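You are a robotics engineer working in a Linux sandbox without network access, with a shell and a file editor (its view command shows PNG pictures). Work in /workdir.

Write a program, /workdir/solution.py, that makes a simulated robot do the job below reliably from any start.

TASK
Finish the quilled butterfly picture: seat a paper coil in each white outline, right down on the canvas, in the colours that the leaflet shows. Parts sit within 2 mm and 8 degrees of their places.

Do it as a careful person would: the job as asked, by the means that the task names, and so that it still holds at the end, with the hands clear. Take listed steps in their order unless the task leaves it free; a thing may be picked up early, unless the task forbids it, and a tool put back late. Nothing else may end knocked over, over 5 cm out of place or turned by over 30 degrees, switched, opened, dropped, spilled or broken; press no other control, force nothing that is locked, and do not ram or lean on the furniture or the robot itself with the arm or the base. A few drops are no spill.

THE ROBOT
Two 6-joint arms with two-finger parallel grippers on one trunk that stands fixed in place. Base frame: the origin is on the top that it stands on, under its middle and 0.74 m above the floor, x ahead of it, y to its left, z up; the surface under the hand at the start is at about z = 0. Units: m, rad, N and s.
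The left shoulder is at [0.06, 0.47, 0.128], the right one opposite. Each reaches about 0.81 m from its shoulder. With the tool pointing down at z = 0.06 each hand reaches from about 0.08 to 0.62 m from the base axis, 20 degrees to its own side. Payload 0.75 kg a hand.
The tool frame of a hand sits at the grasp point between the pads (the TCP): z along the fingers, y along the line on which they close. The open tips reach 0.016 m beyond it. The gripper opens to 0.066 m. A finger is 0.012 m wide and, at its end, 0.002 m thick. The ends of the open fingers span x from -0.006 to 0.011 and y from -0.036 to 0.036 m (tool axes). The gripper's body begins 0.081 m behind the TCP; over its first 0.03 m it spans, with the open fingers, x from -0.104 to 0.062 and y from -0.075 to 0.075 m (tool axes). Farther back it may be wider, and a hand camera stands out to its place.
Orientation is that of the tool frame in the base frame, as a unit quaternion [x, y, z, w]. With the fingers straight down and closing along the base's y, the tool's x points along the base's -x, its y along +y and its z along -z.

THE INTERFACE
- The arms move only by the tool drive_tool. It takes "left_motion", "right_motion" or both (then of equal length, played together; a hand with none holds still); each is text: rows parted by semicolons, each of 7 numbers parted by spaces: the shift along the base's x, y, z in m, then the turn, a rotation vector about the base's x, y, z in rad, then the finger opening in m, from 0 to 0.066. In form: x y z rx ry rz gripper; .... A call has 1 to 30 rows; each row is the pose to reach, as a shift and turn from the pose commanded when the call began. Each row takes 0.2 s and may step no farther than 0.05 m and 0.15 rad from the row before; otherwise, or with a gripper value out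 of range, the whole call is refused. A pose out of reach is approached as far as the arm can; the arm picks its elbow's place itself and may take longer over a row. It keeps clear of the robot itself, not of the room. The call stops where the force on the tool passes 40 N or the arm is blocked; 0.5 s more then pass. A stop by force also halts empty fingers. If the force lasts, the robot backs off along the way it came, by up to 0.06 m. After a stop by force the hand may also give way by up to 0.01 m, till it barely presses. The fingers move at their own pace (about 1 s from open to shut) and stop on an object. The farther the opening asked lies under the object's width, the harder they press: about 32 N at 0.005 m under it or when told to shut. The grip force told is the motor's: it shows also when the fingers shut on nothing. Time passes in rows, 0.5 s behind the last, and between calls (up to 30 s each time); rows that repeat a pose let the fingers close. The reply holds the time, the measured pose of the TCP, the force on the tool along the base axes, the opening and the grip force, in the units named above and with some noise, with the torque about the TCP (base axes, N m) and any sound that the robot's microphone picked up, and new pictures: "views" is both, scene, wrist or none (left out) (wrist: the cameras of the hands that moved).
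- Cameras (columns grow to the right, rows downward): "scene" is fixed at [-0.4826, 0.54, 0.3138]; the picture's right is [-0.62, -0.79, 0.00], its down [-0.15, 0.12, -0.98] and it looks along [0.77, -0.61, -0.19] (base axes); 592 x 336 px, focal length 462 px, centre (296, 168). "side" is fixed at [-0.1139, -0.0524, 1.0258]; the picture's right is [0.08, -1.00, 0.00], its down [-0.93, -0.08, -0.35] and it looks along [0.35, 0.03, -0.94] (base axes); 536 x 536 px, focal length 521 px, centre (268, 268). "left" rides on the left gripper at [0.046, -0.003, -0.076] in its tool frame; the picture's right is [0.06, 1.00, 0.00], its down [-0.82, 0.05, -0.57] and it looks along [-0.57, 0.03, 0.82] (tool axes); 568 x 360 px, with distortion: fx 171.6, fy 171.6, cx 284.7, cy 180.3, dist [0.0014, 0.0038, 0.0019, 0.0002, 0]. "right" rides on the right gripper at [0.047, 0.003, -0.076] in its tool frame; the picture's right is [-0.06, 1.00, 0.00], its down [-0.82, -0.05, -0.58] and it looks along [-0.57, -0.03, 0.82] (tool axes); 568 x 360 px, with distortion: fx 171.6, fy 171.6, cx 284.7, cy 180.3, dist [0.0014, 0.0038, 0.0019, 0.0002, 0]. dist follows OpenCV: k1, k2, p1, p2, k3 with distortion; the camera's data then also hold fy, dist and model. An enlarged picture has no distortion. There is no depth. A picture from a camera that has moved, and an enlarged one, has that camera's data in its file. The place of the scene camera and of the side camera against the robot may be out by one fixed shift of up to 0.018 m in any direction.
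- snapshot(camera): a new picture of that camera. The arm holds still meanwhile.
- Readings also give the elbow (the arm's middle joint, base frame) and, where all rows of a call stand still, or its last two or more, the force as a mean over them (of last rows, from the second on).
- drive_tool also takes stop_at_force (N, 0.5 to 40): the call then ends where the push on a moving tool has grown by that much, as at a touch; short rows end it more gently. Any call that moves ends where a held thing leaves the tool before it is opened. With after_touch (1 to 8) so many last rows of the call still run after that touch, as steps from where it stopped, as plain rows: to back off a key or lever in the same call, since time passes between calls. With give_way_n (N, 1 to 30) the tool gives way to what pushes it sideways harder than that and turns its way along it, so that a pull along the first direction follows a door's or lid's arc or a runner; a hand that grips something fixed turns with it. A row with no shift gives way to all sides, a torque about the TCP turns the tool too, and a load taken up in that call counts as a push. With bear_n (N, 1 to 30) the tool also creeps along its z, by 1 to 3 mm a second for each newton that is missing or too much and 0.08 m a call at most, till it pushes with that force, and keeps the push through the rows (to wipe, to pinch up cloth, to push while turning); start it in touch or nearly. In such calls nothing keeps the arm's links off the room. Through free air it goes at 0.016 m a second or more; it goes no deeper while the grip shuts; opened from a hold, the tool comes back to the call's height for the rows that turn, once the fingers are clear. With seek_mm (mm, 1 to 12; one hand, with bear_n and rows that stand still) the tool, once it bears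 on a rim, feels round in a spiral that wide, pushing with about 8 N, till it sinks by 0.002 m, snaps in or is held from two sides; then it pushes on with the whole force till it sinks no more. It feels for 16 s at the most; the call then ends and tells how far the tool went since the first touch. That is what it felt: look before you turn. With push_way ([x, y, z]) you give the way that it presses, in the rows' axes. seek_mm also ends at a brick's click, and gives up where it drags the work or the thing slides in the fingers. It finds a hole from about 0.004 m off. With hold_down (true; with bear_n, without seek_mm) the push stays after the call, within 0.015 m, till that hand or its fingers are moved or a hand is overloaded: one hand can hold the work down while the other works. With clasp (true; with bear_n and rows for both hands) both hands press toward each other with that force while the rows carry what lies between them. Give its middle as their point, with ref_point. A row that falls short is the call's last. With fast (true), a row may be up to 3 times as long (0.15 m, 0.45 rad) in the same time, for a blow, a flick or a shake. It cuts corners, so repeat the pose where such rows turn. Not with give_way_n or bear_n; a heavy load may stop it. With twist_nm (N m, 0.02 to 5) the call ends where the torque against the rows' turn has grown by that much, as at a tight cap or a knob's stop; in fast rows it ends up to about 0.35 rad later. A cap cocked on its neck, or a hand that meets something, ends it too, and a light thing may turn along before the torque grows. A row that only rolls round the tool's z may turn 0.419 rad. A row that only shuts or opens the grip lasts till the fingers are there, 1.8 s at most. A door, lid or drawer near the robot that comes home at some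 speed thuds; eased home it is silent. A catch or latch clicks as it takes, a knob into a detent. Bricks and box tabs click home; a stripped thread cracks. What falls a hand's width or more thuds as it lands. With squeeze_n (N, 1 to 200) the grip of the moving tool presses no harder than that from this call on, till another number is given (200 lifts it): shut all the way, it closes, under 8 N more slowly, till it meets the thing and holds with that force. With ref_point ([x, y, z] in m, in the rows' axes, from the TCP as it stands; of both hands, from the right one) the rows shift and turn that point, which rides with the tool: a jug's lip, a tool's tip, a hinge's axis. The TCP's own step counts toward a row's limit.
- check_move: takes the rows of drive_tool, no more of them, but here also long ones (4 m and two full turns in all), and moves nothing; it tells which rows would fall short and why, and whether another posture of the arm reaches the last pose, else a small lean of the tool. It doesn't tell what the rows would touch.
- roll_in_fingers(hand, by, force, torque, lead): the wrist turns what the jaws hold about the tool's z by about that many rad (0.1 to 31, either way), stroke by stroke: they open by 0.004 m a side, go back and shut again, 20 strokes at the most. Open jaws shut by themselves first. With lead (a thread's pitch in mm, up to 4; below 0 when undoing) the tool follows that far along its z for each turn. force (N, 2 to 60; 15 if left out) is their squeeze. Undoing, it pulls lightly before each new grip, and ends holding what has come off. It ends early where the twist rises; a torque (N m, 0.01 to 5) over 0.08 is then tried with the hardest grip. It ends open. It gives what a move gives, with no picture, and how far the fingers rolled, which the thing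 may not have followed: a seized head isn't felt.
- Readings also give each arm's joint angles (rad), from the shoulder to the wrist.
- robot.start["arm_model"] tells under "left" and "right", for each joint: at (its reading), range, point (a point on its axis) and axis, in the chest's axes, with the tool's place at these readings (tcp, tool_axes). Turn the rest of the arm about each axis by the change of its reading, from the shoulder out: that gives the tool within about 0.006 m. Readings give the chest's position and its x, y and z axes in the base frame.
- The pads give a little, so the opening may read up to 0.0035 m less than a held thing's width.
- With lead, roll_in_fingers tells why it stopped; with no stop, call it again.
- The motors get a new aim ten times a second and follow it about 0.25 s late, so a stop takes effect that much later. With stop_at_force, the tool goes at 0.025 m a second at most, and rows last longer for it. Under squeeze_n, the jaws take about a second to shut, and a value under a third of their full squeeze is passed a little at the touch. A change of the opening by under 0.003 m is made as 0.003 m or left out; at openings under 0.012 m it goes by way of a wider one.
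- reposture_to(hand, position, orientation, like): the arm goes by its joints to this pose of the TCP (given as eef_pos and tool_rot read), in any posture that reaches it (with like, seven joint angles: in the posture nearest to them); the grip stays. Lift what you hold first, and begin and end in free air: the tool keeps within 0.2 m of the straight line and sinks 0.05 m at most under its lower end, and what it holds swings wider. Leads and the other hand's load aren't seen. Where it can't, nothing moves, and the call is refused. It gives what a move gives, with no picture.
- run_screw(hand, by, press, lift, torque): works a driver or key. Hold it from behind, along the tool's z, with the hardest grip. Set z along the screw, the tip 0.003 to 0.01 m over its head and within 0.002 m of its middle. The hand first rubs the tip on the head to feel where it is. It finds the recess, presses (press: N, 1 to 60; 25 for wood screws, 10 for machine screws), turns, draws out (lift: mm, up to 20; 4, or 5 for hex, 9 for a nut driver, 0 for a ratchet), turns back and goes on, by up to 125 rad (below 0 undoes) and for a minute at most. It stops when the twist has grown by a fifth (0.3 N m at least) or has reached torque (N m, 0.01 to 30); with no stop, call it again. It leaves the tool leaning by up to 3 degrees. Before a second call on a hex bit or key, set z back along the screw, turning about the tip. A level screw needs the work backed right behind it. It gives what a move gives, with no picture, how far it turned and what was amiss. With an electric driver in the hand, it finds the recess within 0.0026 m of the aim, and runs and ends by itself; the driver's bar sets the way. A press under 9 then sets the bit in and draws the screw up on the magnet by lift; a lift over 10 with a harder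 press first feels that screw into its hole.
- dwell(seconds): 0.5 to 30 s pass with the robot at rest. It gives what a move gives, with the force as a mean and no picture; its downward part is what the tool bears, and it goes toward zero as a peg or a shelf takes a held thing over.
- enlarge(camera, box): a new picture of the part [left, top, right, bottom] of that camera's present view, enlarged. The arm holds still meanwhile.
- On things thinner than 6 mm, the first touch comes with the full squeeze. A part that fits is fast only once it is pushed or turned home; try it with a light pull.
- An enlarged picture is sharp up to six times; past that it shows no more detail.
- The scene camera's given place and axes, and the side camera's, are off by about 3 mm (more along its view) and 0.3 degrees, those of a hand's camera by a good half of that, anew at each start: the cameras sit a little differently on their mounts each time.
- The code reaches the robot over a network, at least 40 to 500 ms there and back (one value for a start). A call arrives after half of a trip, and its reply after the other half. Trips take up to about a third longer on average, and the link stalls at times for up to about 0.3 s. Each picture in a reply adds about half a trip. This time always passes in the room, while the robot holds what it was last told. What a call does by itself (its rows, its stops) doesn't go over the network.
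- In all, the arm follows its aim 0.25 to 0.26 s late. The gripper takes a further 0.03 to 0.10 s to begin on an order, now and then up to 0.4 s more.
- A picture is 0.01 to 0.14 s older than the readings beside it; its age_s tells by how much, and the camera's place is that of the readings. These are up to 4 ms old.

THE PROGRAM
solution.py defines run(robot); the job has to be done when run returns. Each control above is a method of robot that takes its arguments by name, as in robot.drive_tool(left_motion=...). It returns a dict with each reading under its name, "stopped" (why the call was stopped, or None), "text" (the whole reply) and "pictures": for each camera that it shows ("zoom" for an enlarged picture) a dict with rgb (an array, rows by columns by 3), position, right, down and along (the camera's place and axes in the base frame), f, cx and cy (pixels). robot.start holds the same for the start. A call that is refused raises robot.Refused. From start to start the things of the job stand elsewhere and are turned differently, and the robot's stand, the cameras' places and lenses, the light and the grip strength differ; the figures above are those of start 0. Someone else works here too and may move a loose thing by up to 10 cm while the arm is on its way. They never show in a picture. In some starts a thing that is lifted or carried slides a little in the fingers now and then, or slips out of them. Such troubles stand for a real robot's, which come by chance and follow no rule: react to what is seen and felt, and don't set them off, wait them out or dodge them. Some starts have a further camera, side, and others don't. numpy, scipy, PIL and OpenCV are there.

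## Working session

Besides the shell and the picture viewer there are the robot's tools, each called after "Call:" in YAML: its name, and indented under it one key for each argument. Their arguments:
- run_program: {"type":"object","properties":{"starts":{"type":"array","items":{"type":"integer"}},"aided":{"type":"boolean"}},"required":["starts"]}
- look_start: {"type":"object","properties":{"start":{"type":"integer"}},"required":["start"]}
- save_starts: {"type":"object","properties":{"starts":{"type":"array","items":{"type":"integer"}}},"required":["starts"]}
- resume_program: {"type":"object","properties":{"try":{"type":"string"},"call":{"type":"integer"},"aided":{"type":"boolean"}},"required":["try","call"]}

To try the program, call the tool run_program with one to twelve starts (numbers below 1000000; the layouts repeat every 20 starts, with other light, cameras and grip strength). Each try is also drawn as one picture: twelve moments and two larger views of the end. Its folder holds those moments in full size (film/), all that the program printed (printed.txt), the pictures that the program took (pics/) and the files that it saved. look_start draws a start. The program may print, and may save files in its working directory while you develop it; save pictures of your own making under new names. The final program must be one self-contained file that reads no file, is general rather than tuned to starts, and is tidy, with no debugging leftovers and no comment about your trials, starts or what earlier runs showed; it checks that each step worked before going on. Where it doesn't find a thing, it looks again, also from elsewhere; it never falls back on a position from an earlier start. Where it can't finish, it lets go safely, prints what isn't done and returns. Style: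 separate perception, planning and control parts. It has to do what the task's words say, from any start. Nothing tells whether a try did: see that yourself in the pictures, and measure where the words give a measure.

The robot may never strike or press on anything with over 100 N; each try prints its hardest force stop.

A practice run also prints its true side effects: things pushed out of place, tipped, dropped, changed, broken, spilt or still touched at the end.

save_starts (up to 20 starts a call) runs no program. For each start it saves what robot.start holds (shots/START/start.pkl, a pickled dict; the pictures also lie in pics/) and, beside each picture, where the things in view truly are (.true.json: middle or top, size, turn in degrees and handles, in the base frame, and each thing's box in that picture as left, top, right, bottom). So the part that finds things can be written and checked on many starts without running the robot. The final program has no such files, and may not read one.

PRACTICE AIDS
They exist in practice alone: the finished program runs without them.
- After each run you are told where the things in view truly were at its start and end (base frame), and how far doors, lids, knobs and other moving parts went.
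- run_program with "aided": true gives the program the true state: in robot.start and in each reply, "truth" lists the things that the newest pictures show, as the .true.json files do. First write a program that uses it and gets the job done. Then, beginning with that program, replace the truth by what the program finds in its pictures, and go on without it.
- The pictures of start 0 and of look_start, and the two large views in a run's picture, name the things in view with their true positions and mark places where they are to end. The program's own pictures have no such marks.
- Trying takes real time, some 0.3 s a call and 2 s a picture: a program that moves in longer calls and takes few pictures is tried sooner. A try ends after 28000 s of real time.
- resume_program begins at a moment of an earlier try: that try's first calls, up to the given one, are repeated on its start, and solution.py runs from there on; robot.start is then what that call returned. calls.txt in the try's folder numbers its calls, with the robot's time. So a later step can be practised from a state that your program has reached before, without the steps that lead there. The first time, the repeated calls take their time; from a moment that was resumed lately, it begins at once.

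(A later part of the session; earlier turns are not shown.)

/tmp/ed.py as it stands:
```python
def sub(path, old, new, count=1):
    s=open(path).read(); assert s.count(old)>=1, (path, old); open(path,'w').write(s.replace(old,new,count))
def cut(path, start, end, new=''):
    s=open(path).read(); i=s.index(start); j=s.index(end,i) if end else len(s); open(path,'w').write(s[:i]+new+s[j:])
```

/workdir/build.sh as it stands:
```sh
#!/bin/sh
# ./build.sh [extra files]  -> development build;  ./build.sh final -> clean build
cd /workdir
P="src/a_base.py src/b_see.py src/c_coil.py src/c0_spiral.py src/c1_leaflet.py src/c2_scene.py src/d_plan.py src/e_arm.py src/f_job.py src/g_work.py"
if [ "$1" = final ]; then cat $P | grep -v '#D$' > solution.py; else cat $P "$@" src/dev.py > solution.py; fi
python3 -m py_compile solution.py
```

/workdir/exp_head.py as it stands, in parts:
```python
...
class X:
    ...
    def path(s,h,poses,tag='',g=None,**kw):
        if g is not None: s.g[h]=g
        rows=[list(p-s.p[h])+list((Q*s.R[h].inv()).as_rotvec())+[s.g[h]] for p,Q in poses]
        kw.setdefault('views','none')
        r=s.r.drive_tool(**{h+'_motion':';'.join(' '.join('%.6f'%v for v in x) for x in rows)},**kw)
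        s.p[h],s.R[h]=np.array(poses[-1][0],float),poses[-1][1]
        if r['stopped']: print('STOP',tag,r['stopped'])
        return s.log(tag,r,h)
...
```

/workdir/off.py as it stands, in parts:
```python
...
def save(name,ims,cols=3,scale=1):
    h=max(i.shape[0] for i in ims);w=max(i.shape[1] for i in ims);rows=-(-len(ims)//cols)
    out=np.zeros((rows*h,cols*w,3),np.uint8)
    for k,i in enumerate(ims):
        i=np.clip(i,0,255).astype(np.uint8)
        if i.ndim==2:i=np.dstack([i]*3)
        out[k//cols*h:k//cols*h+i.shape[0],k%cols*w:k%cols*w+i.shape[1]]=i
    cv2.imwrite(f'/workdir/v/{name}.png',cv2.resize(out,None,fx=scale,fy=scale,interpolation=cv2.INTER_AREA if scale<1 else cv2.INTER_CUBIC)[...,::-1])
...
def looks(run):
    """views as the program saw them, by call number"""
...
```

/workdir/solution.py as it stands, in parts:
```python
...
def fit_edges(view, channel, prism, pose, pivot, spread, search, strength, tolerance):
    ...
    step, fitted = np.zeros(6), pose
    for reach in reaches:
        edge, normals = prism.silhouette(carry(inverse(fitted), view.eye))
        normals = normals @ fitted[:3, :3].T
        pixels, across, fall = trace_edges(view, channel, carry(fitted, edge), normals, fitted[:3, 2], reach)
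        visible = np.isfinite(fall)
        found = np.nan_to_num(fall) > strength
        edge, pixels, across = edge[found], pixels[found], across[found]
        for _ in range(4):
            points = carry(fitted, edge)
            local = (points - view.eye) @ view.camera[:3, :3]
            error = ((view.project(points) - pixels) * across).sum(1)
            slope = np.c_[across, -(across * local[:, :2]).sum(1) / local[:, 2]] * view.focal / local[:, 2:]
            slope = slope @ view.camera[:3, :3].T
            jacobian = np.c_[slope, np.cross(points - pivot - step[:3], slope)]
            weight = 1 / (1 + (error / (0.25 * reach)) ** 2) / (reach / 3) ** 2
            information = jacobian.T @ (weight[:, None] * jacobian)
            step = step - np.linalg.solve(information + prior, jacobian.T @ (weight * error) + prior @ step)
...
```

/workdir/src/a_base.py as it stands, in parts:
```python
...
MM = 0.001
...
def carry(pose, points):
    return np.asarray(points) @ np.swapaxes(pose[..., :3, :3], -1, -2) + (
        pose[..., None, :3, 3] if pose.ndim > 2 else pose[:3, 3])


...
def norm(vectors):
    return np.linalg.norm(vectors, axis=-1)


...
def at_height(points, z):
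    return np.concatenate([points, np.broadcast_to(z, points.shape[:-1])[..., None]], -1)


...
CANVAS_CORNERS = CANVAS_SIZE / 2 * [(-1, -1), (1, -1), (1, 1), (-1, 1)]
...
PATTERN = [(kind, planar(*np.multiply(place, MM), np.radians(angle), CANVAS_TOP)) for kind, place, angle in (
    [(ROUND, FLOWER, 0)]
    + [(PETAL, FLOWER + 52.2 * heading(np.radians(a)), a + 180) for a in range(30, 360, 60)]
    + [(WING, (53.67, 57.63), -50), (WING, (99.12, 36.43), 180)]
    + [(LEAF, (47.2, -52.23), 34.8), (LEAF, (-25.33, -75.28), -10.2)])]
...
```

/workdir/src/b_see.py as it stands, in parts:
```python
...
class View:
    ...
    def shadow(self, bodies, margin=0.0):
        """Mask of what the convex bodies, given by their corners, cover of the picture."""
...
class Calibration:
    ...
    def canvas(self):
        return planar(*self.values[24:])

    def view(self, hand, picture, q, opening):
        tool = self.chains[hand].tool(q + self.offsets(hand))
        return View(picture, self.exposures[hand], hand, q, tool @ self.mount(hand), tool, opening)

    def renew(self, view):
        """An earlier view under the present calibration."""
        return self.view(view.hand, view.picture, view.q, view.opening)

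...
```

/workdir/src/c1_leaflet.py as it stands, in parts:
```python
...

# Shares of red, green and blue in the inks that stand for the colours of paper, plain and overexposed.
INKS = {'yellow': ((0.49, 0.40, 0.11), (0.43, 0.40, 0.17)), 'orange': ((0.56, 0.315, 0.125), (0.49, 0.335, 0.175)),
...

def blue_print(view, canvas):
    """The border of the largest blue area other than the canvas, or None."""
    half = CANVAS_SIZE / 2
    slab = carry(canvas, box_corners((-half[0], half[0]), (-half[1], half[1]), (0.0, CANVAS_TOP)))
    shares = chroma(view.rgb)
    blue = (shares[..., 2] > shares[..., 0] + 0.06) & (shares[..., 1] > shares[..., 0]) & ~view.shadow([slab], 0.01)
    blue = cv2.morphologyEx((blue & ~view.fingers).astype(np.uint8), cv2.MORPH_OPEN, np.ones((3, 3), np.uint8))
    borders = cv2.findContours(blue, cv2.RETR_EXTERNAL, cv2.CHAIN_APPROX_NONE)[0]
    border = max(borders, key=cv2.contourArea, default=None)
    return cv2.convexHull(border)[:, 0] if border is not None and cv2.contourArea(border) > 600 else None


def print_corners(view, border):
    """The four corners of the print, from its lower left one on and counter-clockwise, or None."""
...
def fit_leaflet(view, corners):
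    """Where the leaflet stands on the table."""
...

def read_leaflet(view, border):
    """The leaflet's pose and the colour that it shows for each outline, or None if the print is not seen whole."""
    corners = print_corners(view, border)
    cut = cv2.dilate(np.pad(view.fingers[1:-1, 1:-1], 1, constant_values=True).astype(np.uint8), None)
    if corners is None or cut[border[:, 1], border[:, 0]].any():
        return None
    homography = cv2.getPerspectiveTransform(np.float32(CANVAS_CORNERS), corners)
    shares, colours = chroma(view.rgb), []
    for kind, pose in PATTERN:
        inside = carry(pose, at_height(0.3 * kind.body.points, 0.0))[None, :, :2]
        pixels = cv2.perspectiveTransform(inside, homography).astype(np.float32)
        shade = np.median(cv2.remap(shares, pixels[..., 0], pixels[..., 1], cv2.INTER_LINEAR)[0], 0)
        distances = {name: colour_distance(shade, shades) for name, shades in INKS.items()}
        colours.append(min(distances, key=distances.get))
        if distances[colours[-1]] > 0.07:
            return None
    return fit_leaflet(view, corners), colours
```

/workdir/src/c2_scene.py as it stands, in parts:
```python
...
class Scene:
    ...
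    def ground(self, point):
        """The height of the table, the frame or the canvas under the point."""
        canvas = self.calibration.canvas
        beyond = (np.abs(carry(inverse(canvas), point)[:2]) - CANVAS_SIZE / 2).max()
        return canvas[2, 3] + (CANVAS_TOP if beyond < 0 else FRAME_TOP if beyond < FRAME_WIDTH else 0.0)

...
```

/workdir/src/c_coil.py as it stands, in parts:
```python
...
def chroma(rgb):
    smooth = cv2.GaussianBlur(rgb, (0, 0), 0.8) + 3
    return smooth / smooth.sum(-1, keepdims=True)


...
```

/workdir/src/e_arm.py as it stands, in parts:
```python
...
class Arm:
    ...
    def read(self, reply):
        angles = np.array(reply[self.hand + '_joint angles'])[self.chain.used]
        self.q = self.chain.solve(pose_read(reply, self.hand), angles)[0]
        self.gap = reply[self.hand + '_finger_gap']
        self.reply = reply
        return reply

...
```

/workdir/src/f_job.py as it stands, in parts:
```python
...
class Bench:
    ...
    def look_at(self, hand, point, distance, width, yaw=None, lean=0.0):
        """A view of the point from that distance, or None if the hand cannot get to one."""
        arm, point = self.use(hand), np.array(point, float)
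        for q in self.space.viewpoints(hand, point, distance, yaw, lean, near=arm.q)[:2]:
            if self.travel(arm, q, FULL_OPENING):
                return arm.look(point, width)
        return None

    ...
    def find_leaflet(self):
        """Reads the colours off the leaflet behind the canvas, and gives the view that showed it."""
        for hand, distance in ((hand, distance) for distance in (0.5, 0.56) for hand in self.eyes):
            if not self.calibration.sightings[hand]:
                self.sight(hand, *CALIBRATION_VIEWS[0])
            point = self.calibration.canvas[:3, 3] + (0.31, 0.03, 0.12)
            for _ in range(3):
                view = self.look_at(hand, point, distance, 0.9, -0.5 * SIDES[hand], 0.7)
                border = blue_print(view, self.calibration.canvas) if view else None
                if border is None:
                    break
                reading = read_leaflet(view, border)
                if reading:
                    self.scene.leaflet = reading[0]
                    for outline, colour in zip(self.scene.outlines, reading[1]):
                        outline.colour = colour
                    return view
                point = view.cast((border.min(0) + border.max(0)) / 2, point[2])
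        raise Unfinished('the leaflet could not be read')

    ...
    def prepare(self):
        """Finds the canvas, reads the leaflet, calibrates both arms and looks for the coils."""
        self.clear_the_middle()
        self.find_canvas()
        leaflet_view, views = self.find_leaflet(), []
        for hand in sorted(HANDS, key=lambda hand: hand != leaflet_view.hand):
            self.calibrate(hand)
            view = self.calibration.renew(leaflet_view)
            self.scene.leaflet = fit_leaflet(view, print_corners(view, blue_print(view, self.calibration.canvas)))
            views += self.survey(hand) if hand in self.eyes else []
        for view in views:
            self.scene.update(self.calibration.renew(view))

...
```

```bash
cd /workdir; mkdir -p old/v6; cp src/*.py old/v6/; python3 - <<'EOF'
exec(open('/tmp/ed.py').read())
p='src/c1_leaflet.py'
cut(p,"# Shares of red, green and blue in the inks","\n\ndef blue_print",
"""# The inks that stand for the colours of paper: red, green and blue as multiples of those of the print's ground.
INKS = {'yellow': (2.45, 1.77, 0.37), 'orange': (2.45, 1.24, 0.40), 'pink': (2.50, 1.12, 1.18),
        'purple': (1.47, 0.77, 1.42), 'green': (1.08, 1.64, 0.47)}
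""")
cut(p,"def read_leaflet",None,
'''def ink_of(shade, ground):
    """The ink that looks like that beside that ground, also if it is overexposed; None where there is doubt."""
    misses = {name: norm((shade - np.minimum(ground * ink, 255)) / ground) for name, ink in INKS.items()}
    best, second = sorted(misses, key=misses.get)[:2]
    return best if misses[best] < min(0.55, misses[second] - 0.04) else None


def read_leaflet(view, border):
    """The leaflet's pose and the colour that it shows for each outline, or None if it can't be read in this view."""
    corners = print_corners(view, border)
    cut = cv2.dilate(np.pad(view.fingers[1:-1, 1:-1], 1, constant_values=True).astype(np.uint8), None)
    if corners is None or cut[border[:, 1], border[:, 0]].any():
        return None
    homography = cv2.getPerspectiveTransform(np.float32(CANVAS_CORNERS), corners)
    image = view.picture['rgb'].astype(np.float32) + 1

    def shade(pose, points):
        pixels = np.float32(cv2.perspectiveTransform(carry(pose, at_height(points, 0.0))[None, :, :2], homography))
        return np.median(cv2.remap(image, pixels[..., 0], pixels[..., 1], cv2.INTER_LINEAR)[0], 0)

    colours = [ink_of(shade(pose, 0.3 * kind.body.points), shade(pose, kind.wall[0] + 5 * MM * kind.wall[1]))
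               for kind, pose in PATTERN]
    return (fit_leaflet(view, corners), colours) if all(colours) else None
''')
EOF
./build.sh; cat > /tmp/a12.py <<'EOF'
exec(open('/workdir/off.py').read())
def ncall(): return 0
def note(*a,**k): pass
STAT=[]
T=['yellow','pink','purple','purple','pink','pink','purple','orange','orange','green','green'];ok=0
for d in sorted(glob.glob('runs/03[4-9]*')+glob.glob('runs/04[0-9]*')+glob.glob('runs/05[0-2]*')):
    if not os.path.exists(d+'/log.pkl'): continue
    try: L,cal,V=looks(d[5:])
    except Exception as e: continue
    res=[]
    for n,v in V.items():
        if v.width>.8 and n<30:
            b=blue_print(v,v.canvas);r=None if b is None else read_leaflet(v,b)
            res.append('none' if r is None else 'ok' if r[1]==T else 'WRONG')
    ok+=res==['ok']
    if res!=['ok']: print(d,res)
    del L,V
print(ok)
EOF
OMP_NUM_THREADS=1 timeout 560 python3 /tmp/a12.py
```

```text
runs/034_start40 ['none', 'ok']
runs/034_start44 ['none', 'ok']
runs/034_start45 ['none', 'ok', 'ok', 'ok']
runs/034_start50 ['none', 'ok']
runs/035_start42 ['none', 'ok']
runs/035_start52 ['none', 'none', 'ok']
runs/035_start54 ['none', 'ok']
runs/035_start55 ['none', 'ok']
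runs/035_start56 ['none', 'ok']
runs/035_start58 ['none', 'ok']
runs/035_start59 ['none', 'ok']
runs/036_start1005 ['none', 'ok']
runs/036_start11015 ['none', 'ok']
runs/036_start12012 ['none', 'none', 'ok']
runs/036_start2007 ['none', 'ok']
runs/036_start7000 ['none', 'ok']
runs/036_start8014 ['none', 'ok']
runs/037_start13002 ['none', 'ok']
runs/037_start15004 ['none', 'ok']
runs/037_start17010 ['none', 'ok']
runs/037_start18016 ['none', 'ok']
runs/037_start20018 ['none', 'ok']
runs/037_start321005 ['none', 'ok']
runs/039_start500006 ['none', 'none', 'ok']
runs/045_start620039 ['none', 'ok']
runs/045_start65 ['none', 'ok']
runs/047_start500006 ['none', 'ok']
runs/048_start500006 ['none', 'ok']
runs/049_start610004 ['none', 'ok']
runs/049_start62 ['none', 'ok']
runs/049_start620020 ['none', 'ok']
runs/049_start69 ['none', 'ok']
runs/049_start71 ['none', 'ok']
runs/049_start731140 ['none', 'ok']
runs/049_start75 ['none', 'ok']
runs/049_start78 ['none', 'none', 'none', 'none', 'ok']
runs/050_start610010 ['none', 'ok']
runs/050_start620034 ['none', 'ok', 'none', 'none', 'ok']
runs/050_start69 ['WRONG', 'ok']
runs/050_start71 ['none', 'ok']
runs/050_start731154 ['none', 'ok']
runs/050_start74 ['none', 'ok']
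runs/051_start2271 ['none', 'ok']
runs/051_start2274 ['none', 'ok']
runs/051_start64 ['none', 'ok']
runs/051_start69 ['WRONG', 'ok']
runs/051_start71 ['none', 'ok']
runs/051_start72 ['none', 'none', 'ok']
runs/051_start731154 ['none', 'ok']
runs/051_start74 ['none', 'ok']
runs/052_start2274 ['none', 'ok']
runs/052_start620034 ['none', 'ok']
runs/052_start731140 ['none', 'ok']
runs/052_start731154 ['none', 'ok']
runs/052_start75 ['none', 'ok']
runs/052_start78 ['none', 'none', 'none', 'none', 'ok']
39
```

```bash
cd /workdir; cat > /tmp/a13.py <<'EOF'
exec(open('/workdir/off.py').read())
def ncall(): return 0
def note(*a,**k): pass
STAT=[]
ims=[]
for run in ('051_start69','049_start69'):
    L,cal,V=looks(run)
    for n,v in V.items():
        if v.width>.8 and n<30:
            b=blue_print(v,v.canvas);im=np.clip(v.rgb,0,255).astype(np.uint8).copy()
            cv2.polylines(im,[b],True,(255,0,0),1)
            c=print_corners(v,b)
            for p in c: cv2.circle(im,tuple(np.int32(p)),4,(0,255,0),1)
            ims.append(im);print(run,n,v.hand,im.shape,cv2.contourArea(c)/cv2.contourArea(b))
save('l69',ims,2,1)
EOF
OMP_NUM_THREADS=1 python3 /tmp/a13.py; grep -h FAULT runs/051_start69/printed.txt | cut -c1-200
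```

```text
051_start69 6 left (357, 568, 3) 0.9615406105078874
051_start69 8 left (357, 568, 3) 0.9756991725149261
049_start69 6 left (357, 568, 3) 0.952966632501993
049_start69 8 left (357, 568, 3) 0.9765830499775454
# FAULT right bright1.6 s x s x s s s s s s x s s s x x s x x s | 106 r0 -0.4 | 125 p4 -0.3 | 144 p2 -0.1 | 163 p1 0.3 | 182 p3 -0.2 | 201 p6 -1.1 | 223 p5 -0.5 | 243 w8 -0.4 | 263 l9 LOST s | 278 l9 
```

View /workdir/v/l69.png

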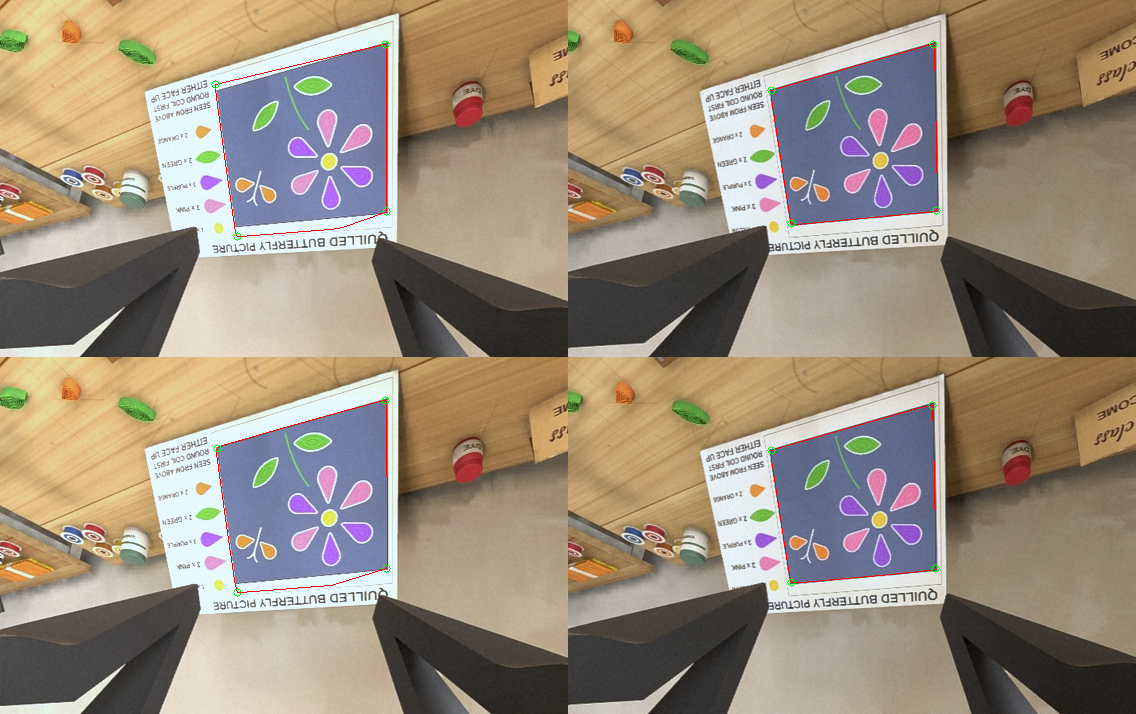

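```bash
cd /workdir; python3 - <<'EOF'
exec(open('/tmp/ed.py').read())
p='src/c1_leaflet.py'
cut(p,"def ink_of","def read_leaflet",
'''def ink_of(shades, ground):
    """The ink that most shades look like beside that ground, overexposed or not; None where there is doubt."""
    misses = {name: np.percentile(norm((shades - np.minimum(ground * ink, 255)) / ground), 70)
              for name, ink in INKS.items()}
    best, second = sorted(misses, key=misses.get)[:2]
    return best if misses[best] < min(0.55, misses[second] - 0.04) else None


''')
cut(p,"    image = view.picture['rgb']",None,
'''    image, colours = cv2.GaussianBlur(np.float32(view.picture['rgb']) + 1, (0, 0), 0.8), []

    def shades(pose, points):
        pixels = np.float32(cv2.perspectiveTransform(carry(pose, at_height(points, 0.0))[None, :, :2], homography))
        return cv2.remap(image, pixels[..., 0], pixels[..., 1], cv2.INTER_LINEAR)[0]

    for kind, pose in PATTERN:
        ground = np.median(shades(pose, kind.wall[0] + 5 * MM * kind.wall[1]), 0)
        colours.append(ink_of(shades(pose, 0.3 * kind.body.points), ground))
    return (fit_leaflet(view, corners), colours) if all(colours) else None
''')
EOF
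./build.sh; cat > /tmp/a12.py <<'EOF'
exec(open('/workdir/off.py').read())
def ncall(): return 0
def note(*a,**k): pass
STAT=[]
T=['yellow','pink','purple','purple','pink','pink','purple','orange','orange','green','green'];ok=0
_ink=ink_of;M=[]
def ink_of(shades,ground):
    m=sorted(np.percentile(norm((shades - np.minimum(ground * ink, 255)) / ground), 70) for ink in INKS.values());M.append((m[0],m[1]-m[0]));return _ink(shades,ground)
rows=[]
for d in sorted(glob.glob('runs/03[4-9]*')+glob.glob('runs/04[0-9]*')+glob.glob('runs/05[0-2]*')):
    if not os.path.exists(d+'/log.pkl'): continue
    try: L,cal,V=looks(d[5:])
    except Exception as e: continue
    res=[]
    for n,v in V.items():
        if v.width>.8 and n<30:
            M.clear();b=blue_print(v,v.canvas);r=None if b is None else read_leaflet(v,b)
            res.append(('doubt' if M else 'noblue' if b is None else 'nocorner' if print_corners(v,b) is None else 'cut') if r is None else 'ok' if r[1]==T else 'WRONG')
            if M: rows.append((round(max(m[0] for m in M),2),round(min(m[1] for m in M),2),d[5:],res[-1]))
    ok+=res==['ok']
    if res not in (['ok'],['cut','ok'],['nocorner','ok']): print(d,res)
    del L,V
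print(ok)
for r in sorted(rows)[-10:]: print(*r)
print()
for r in sorted(rows,key=lambda r:r[1])[:10]: print(*r)
EOF
OMP_NUM_THREADS=1 timeout 280 python3 /tmp/a12.py
python3 - <<'EOF'
exec(open('/tmp/ed.py').read())
p='src/c1_leaflet.py'
cut(p,"    shares = chroma(view.rgb)\n    blue","    borders =",
'''    shares = chroma(view.rgb)
    blue = (shares[..., 2] > shares[..., 0] + 0.06) & (shares[..., 1] > shares[..., 0])
    blue &= (view.picture['rgb'][..., 0] < 215) & ~view.shadow([slab], 0.01) & ~view.fingers
    blue = cv2.morphologyEx(blue.astype(np.uint8), cv2.MORPH_OPEN, np.ones((3, 3), np.uint8))
''')
EOF
./build.sh; echo ==== with mask; OMP_NUM_THREADS=1 timeout 280 python3 /tmp/a12.py
```

```text
runs/034_start45 ['nocorner', 'ok', 'ok', 'ok']
runs/035_start52 ['nocorner', 'cut', 'ok']
runs/036_start12012 ['nocorner', 'cut', 'ok']
runs/039_start500006 ['noblue', 'cut', 'ok']
runs/049_start69 ['doubt', 'ok']
runs/049_start78 ['nocorner', 'nocorner', 'nocorner', 'cut', 'ok']
runs/050_start620034 ['nocorner', 'ok', 'doubt', 'cut', 'ok']
runs/050_start69 ['doubt', 'ok']
runs/051_start69 ['doubt', 'ok']
runs/051_start72 ['nocorner', 'cut', 'ok']
runs/052_start78 ['nocorner', 'nocorner', 'nocorner', 'cut', 'ok']
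39
0.28 0.32 052_start731140 ok
0.28 0.34 050_start74 ok
0.3 0.27 051_start64 ok
0.32 0.3 035_start59 ok
0.34 0.32 034_start40 ok
0.35 0.28 049_start62 ok
0.36 0.24 034_start43 ok
0.74 0.07 050_start69 doubt
0.75 0.06 049_start69 doubt
0.77 0.1 051_start69 doubt

0.06 0.01 050_start620034 doubt
0.75 0.06 049_start69 doubt
0.08 0.07 050_start620034 ok
0.74 0.07 050_start69 doubt
0.77 0.1 051_start69 doubt
0.07 0.16 050_start2271 ok
0.36 0.24 034_start43 ok
0.27 0.24 045_start65 ok
0.3 0.27 051_start64 ok
0.26 0.28 035_start54 ok
==== with mask
runs/034_start45 ['nocorner', 'ok', 'ok', 'ok']
runs/035_start52 ['nocorner', 'cut', 'ok']
runs/036_start12012 ['nocorner', 'cut', 'ok']
runs/039_start500006 ['noblue', 'cut', 'ok']
runs/049_start69 ['ok', 'ok']
runs/049_start78 ['nocorner', 'nocorner', 'cut', 'cut', 'ok']
runs/050_start620034 ['nocorner', 'ok', 'doubt', 'cut', 'ok']
runs/050_start69 ['ok', 'ok']
runs/051_start69 ['ok', 'ok']
runs/051_start72 ['nocorner', 'cut', 'ok']
runs/052_start78 ['nocorner', 'nocorner', 'cut', 'cut', 'ok']
39
0.26 0.28 035_start54 ok
0.27 0.24 045_start65 ok
0.27 0.34 049_start731140 ok
0.28 0.32 052_start731140 ok
0.28 0.34 050_start74 ok
0.3 0.27 051_start64 ok
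0.32 0.3 035_start59 ok
0.34 0.32 034_start40 ok
0.35 0.28 049_start62 ok
0.36 0.24 034_start43 ok

0.06 0.01 050_start620034 doubt
0.08 0.07 050_start620034 ok
0.07 0.16 050_start2271 ok
0.36 0.24 034_start43 ok
0.27 0.24 045_start65 ok
0.3 0.27 051_start64 ok
0.26 0.28 035_start54 ok
0.35 0.28 049_start62 ok
0.22 0.29 034_start45 ok
0.21 0.3 034_start45 ok
```

```bash
cd /workdir; python3 - <<'EOF'
exec(open('/tmp/ed.py').read())
sub('src/c1_leaflet.py','''"""The leaflet's pose and the colour that it shows for each outline, or None if it can't be read in this view."""''','''"""The print's corners and the colour that it shows for each outline, or None if it can't be read in this view."""''')
sub('src/c1_leaflet.py',"return (fit_leaflet(view, corners), colours) if","return (corners, colours) if")
p='src/f_job.py'
sub(p,'''"""Reads the colours off the leaflet behind the canvas, and gives the view that showed it."""''','''"""Reads the colours off the leaflet behind the canvas. Gives the view used and the print's corners in it."""''')
sub(p,'''                    self.scene.leaflet = reading[0]
                    for outline, colour in zip(self.scene.outlines, reading[1]):
                        outline.colour = colour
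                    return view
''','''                    corners, colours = reading
                    self.scene.leaflet = fit_leaflet(view, corners)
                    for outline, colour in zip(self.scene.outlines, colours):
                        outline.colour = colour
                    return view, corners
''')
sub(p,"leaflet_view, views = self.find_leaflet(), []","(leaflet_view, corners), views = self.find_leaflet(), []")
sub(p,'''            view = self.calibration.renew(leaflet_view)
            self.scene.leaflet = fit_leaflet(view, print_corners(view, blue_print(view, self.calibration.canvas)))
''','''            self.scene.leaflet = fit_leaflet(self.calibration.renew(leaflet_view), corners)
''')
EOF
./build.sh; grep -h FAULT runs/052_start78/printed.txt | cut -c1-60; sed -i "s/for run in .*/for run in sys.argv[1:]:/; s/for p in c:/for p in ([] if c is None else c):/; s/,cv2.contourArea(c)\/cv2.contourArea(b))/)/; s/ims,2,1/ims,3,0.8/" /tmp/a13.py; OMP_NUM_THREADS=1 python3 /tmp/a13.py 052_start78 035_start52 036_start12012
```

```text
# FAULT left orange | 62 r0 -1.2 | 81 l9 -0.6 | 102 w8 2.5 -
052_start78 12 left (357, 568, 3)
052_start78 14 left (357, 568, 3)
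052_start78 16 left (357, 568, 3)
052_start78 19 right (357, 568, 3)
052_start78 21 right (357, 568, 3)
035_start52 6 left (357, 568, 3)
035_start52 8 left (357, 568, 3)
035_start52 10 left (357, 568, 3)
036_start12012 6 left (357, 568, 3)
036_start12012 8 left (357, 568, 3)
036_start12012 10 left (357, 568, 3)
```

View /workdir/v/l69.png

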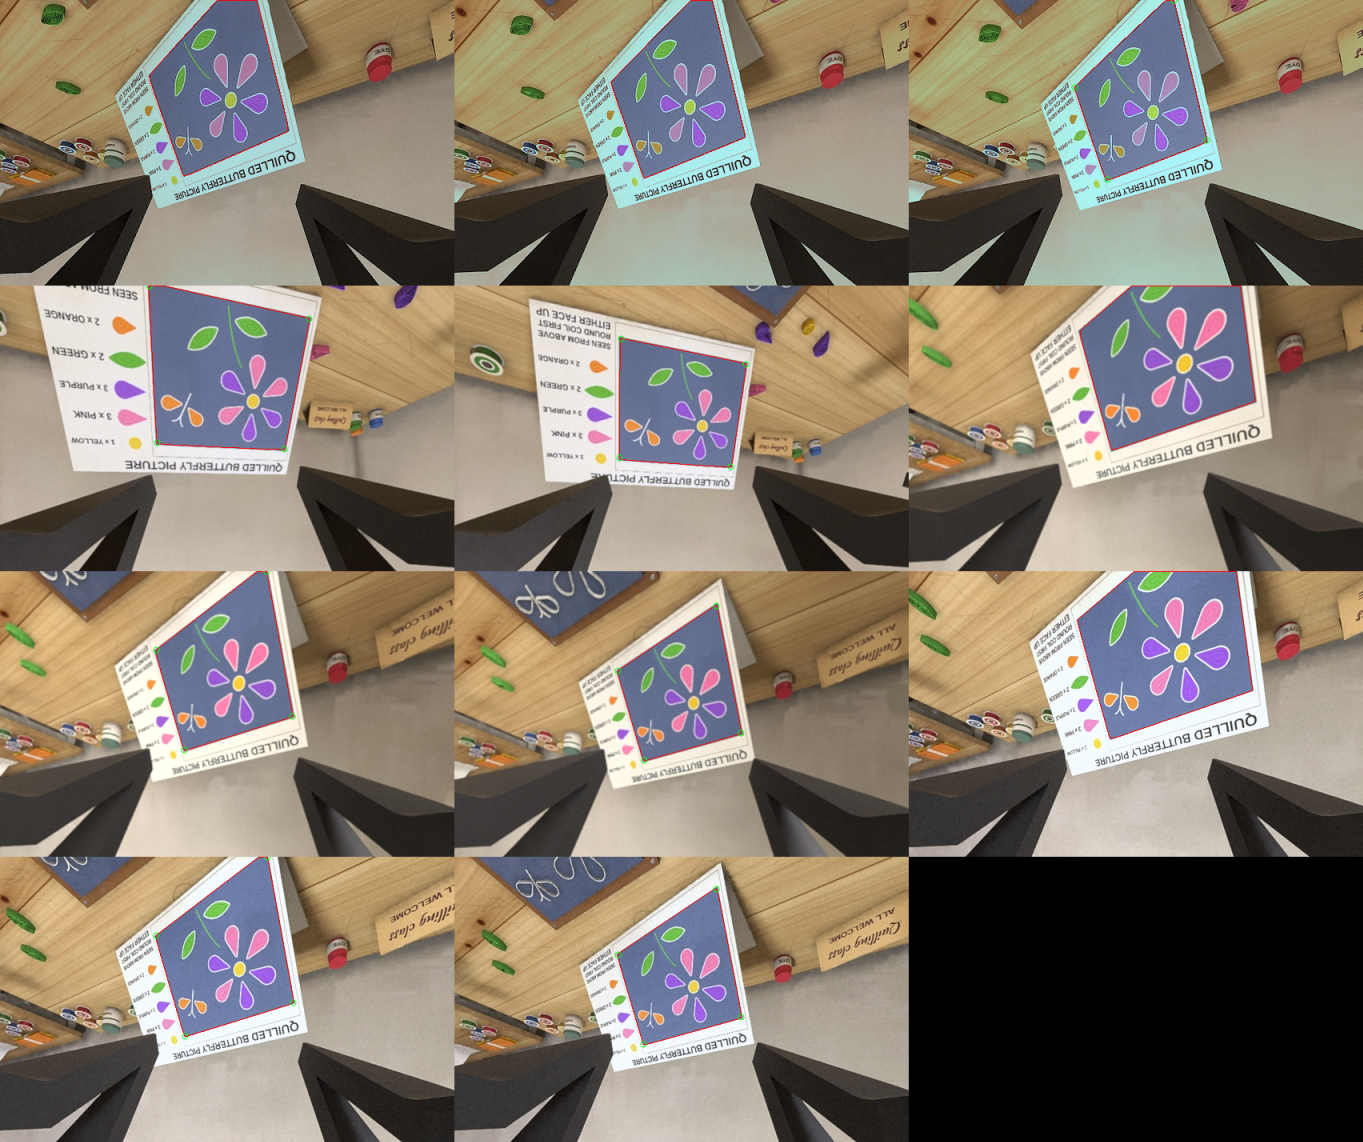

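```bash
cd /workdir; python3 - <<'EOF'
exec(open('/tmp/ed.py').read())
sub('src/f_job.py','''            for _ in range(3):
                view = self.look_at(hand, point, distance, 0.9''','''            for _ in range(4):
                view = self.look_at(hand, point, distance, 0.9''')
EOF
./build.sh; grep -c _Faulty solution.py; df -h /workdir | tail -1
```

```text
0
/dev/vda        252G   25G   58G  30% /
```

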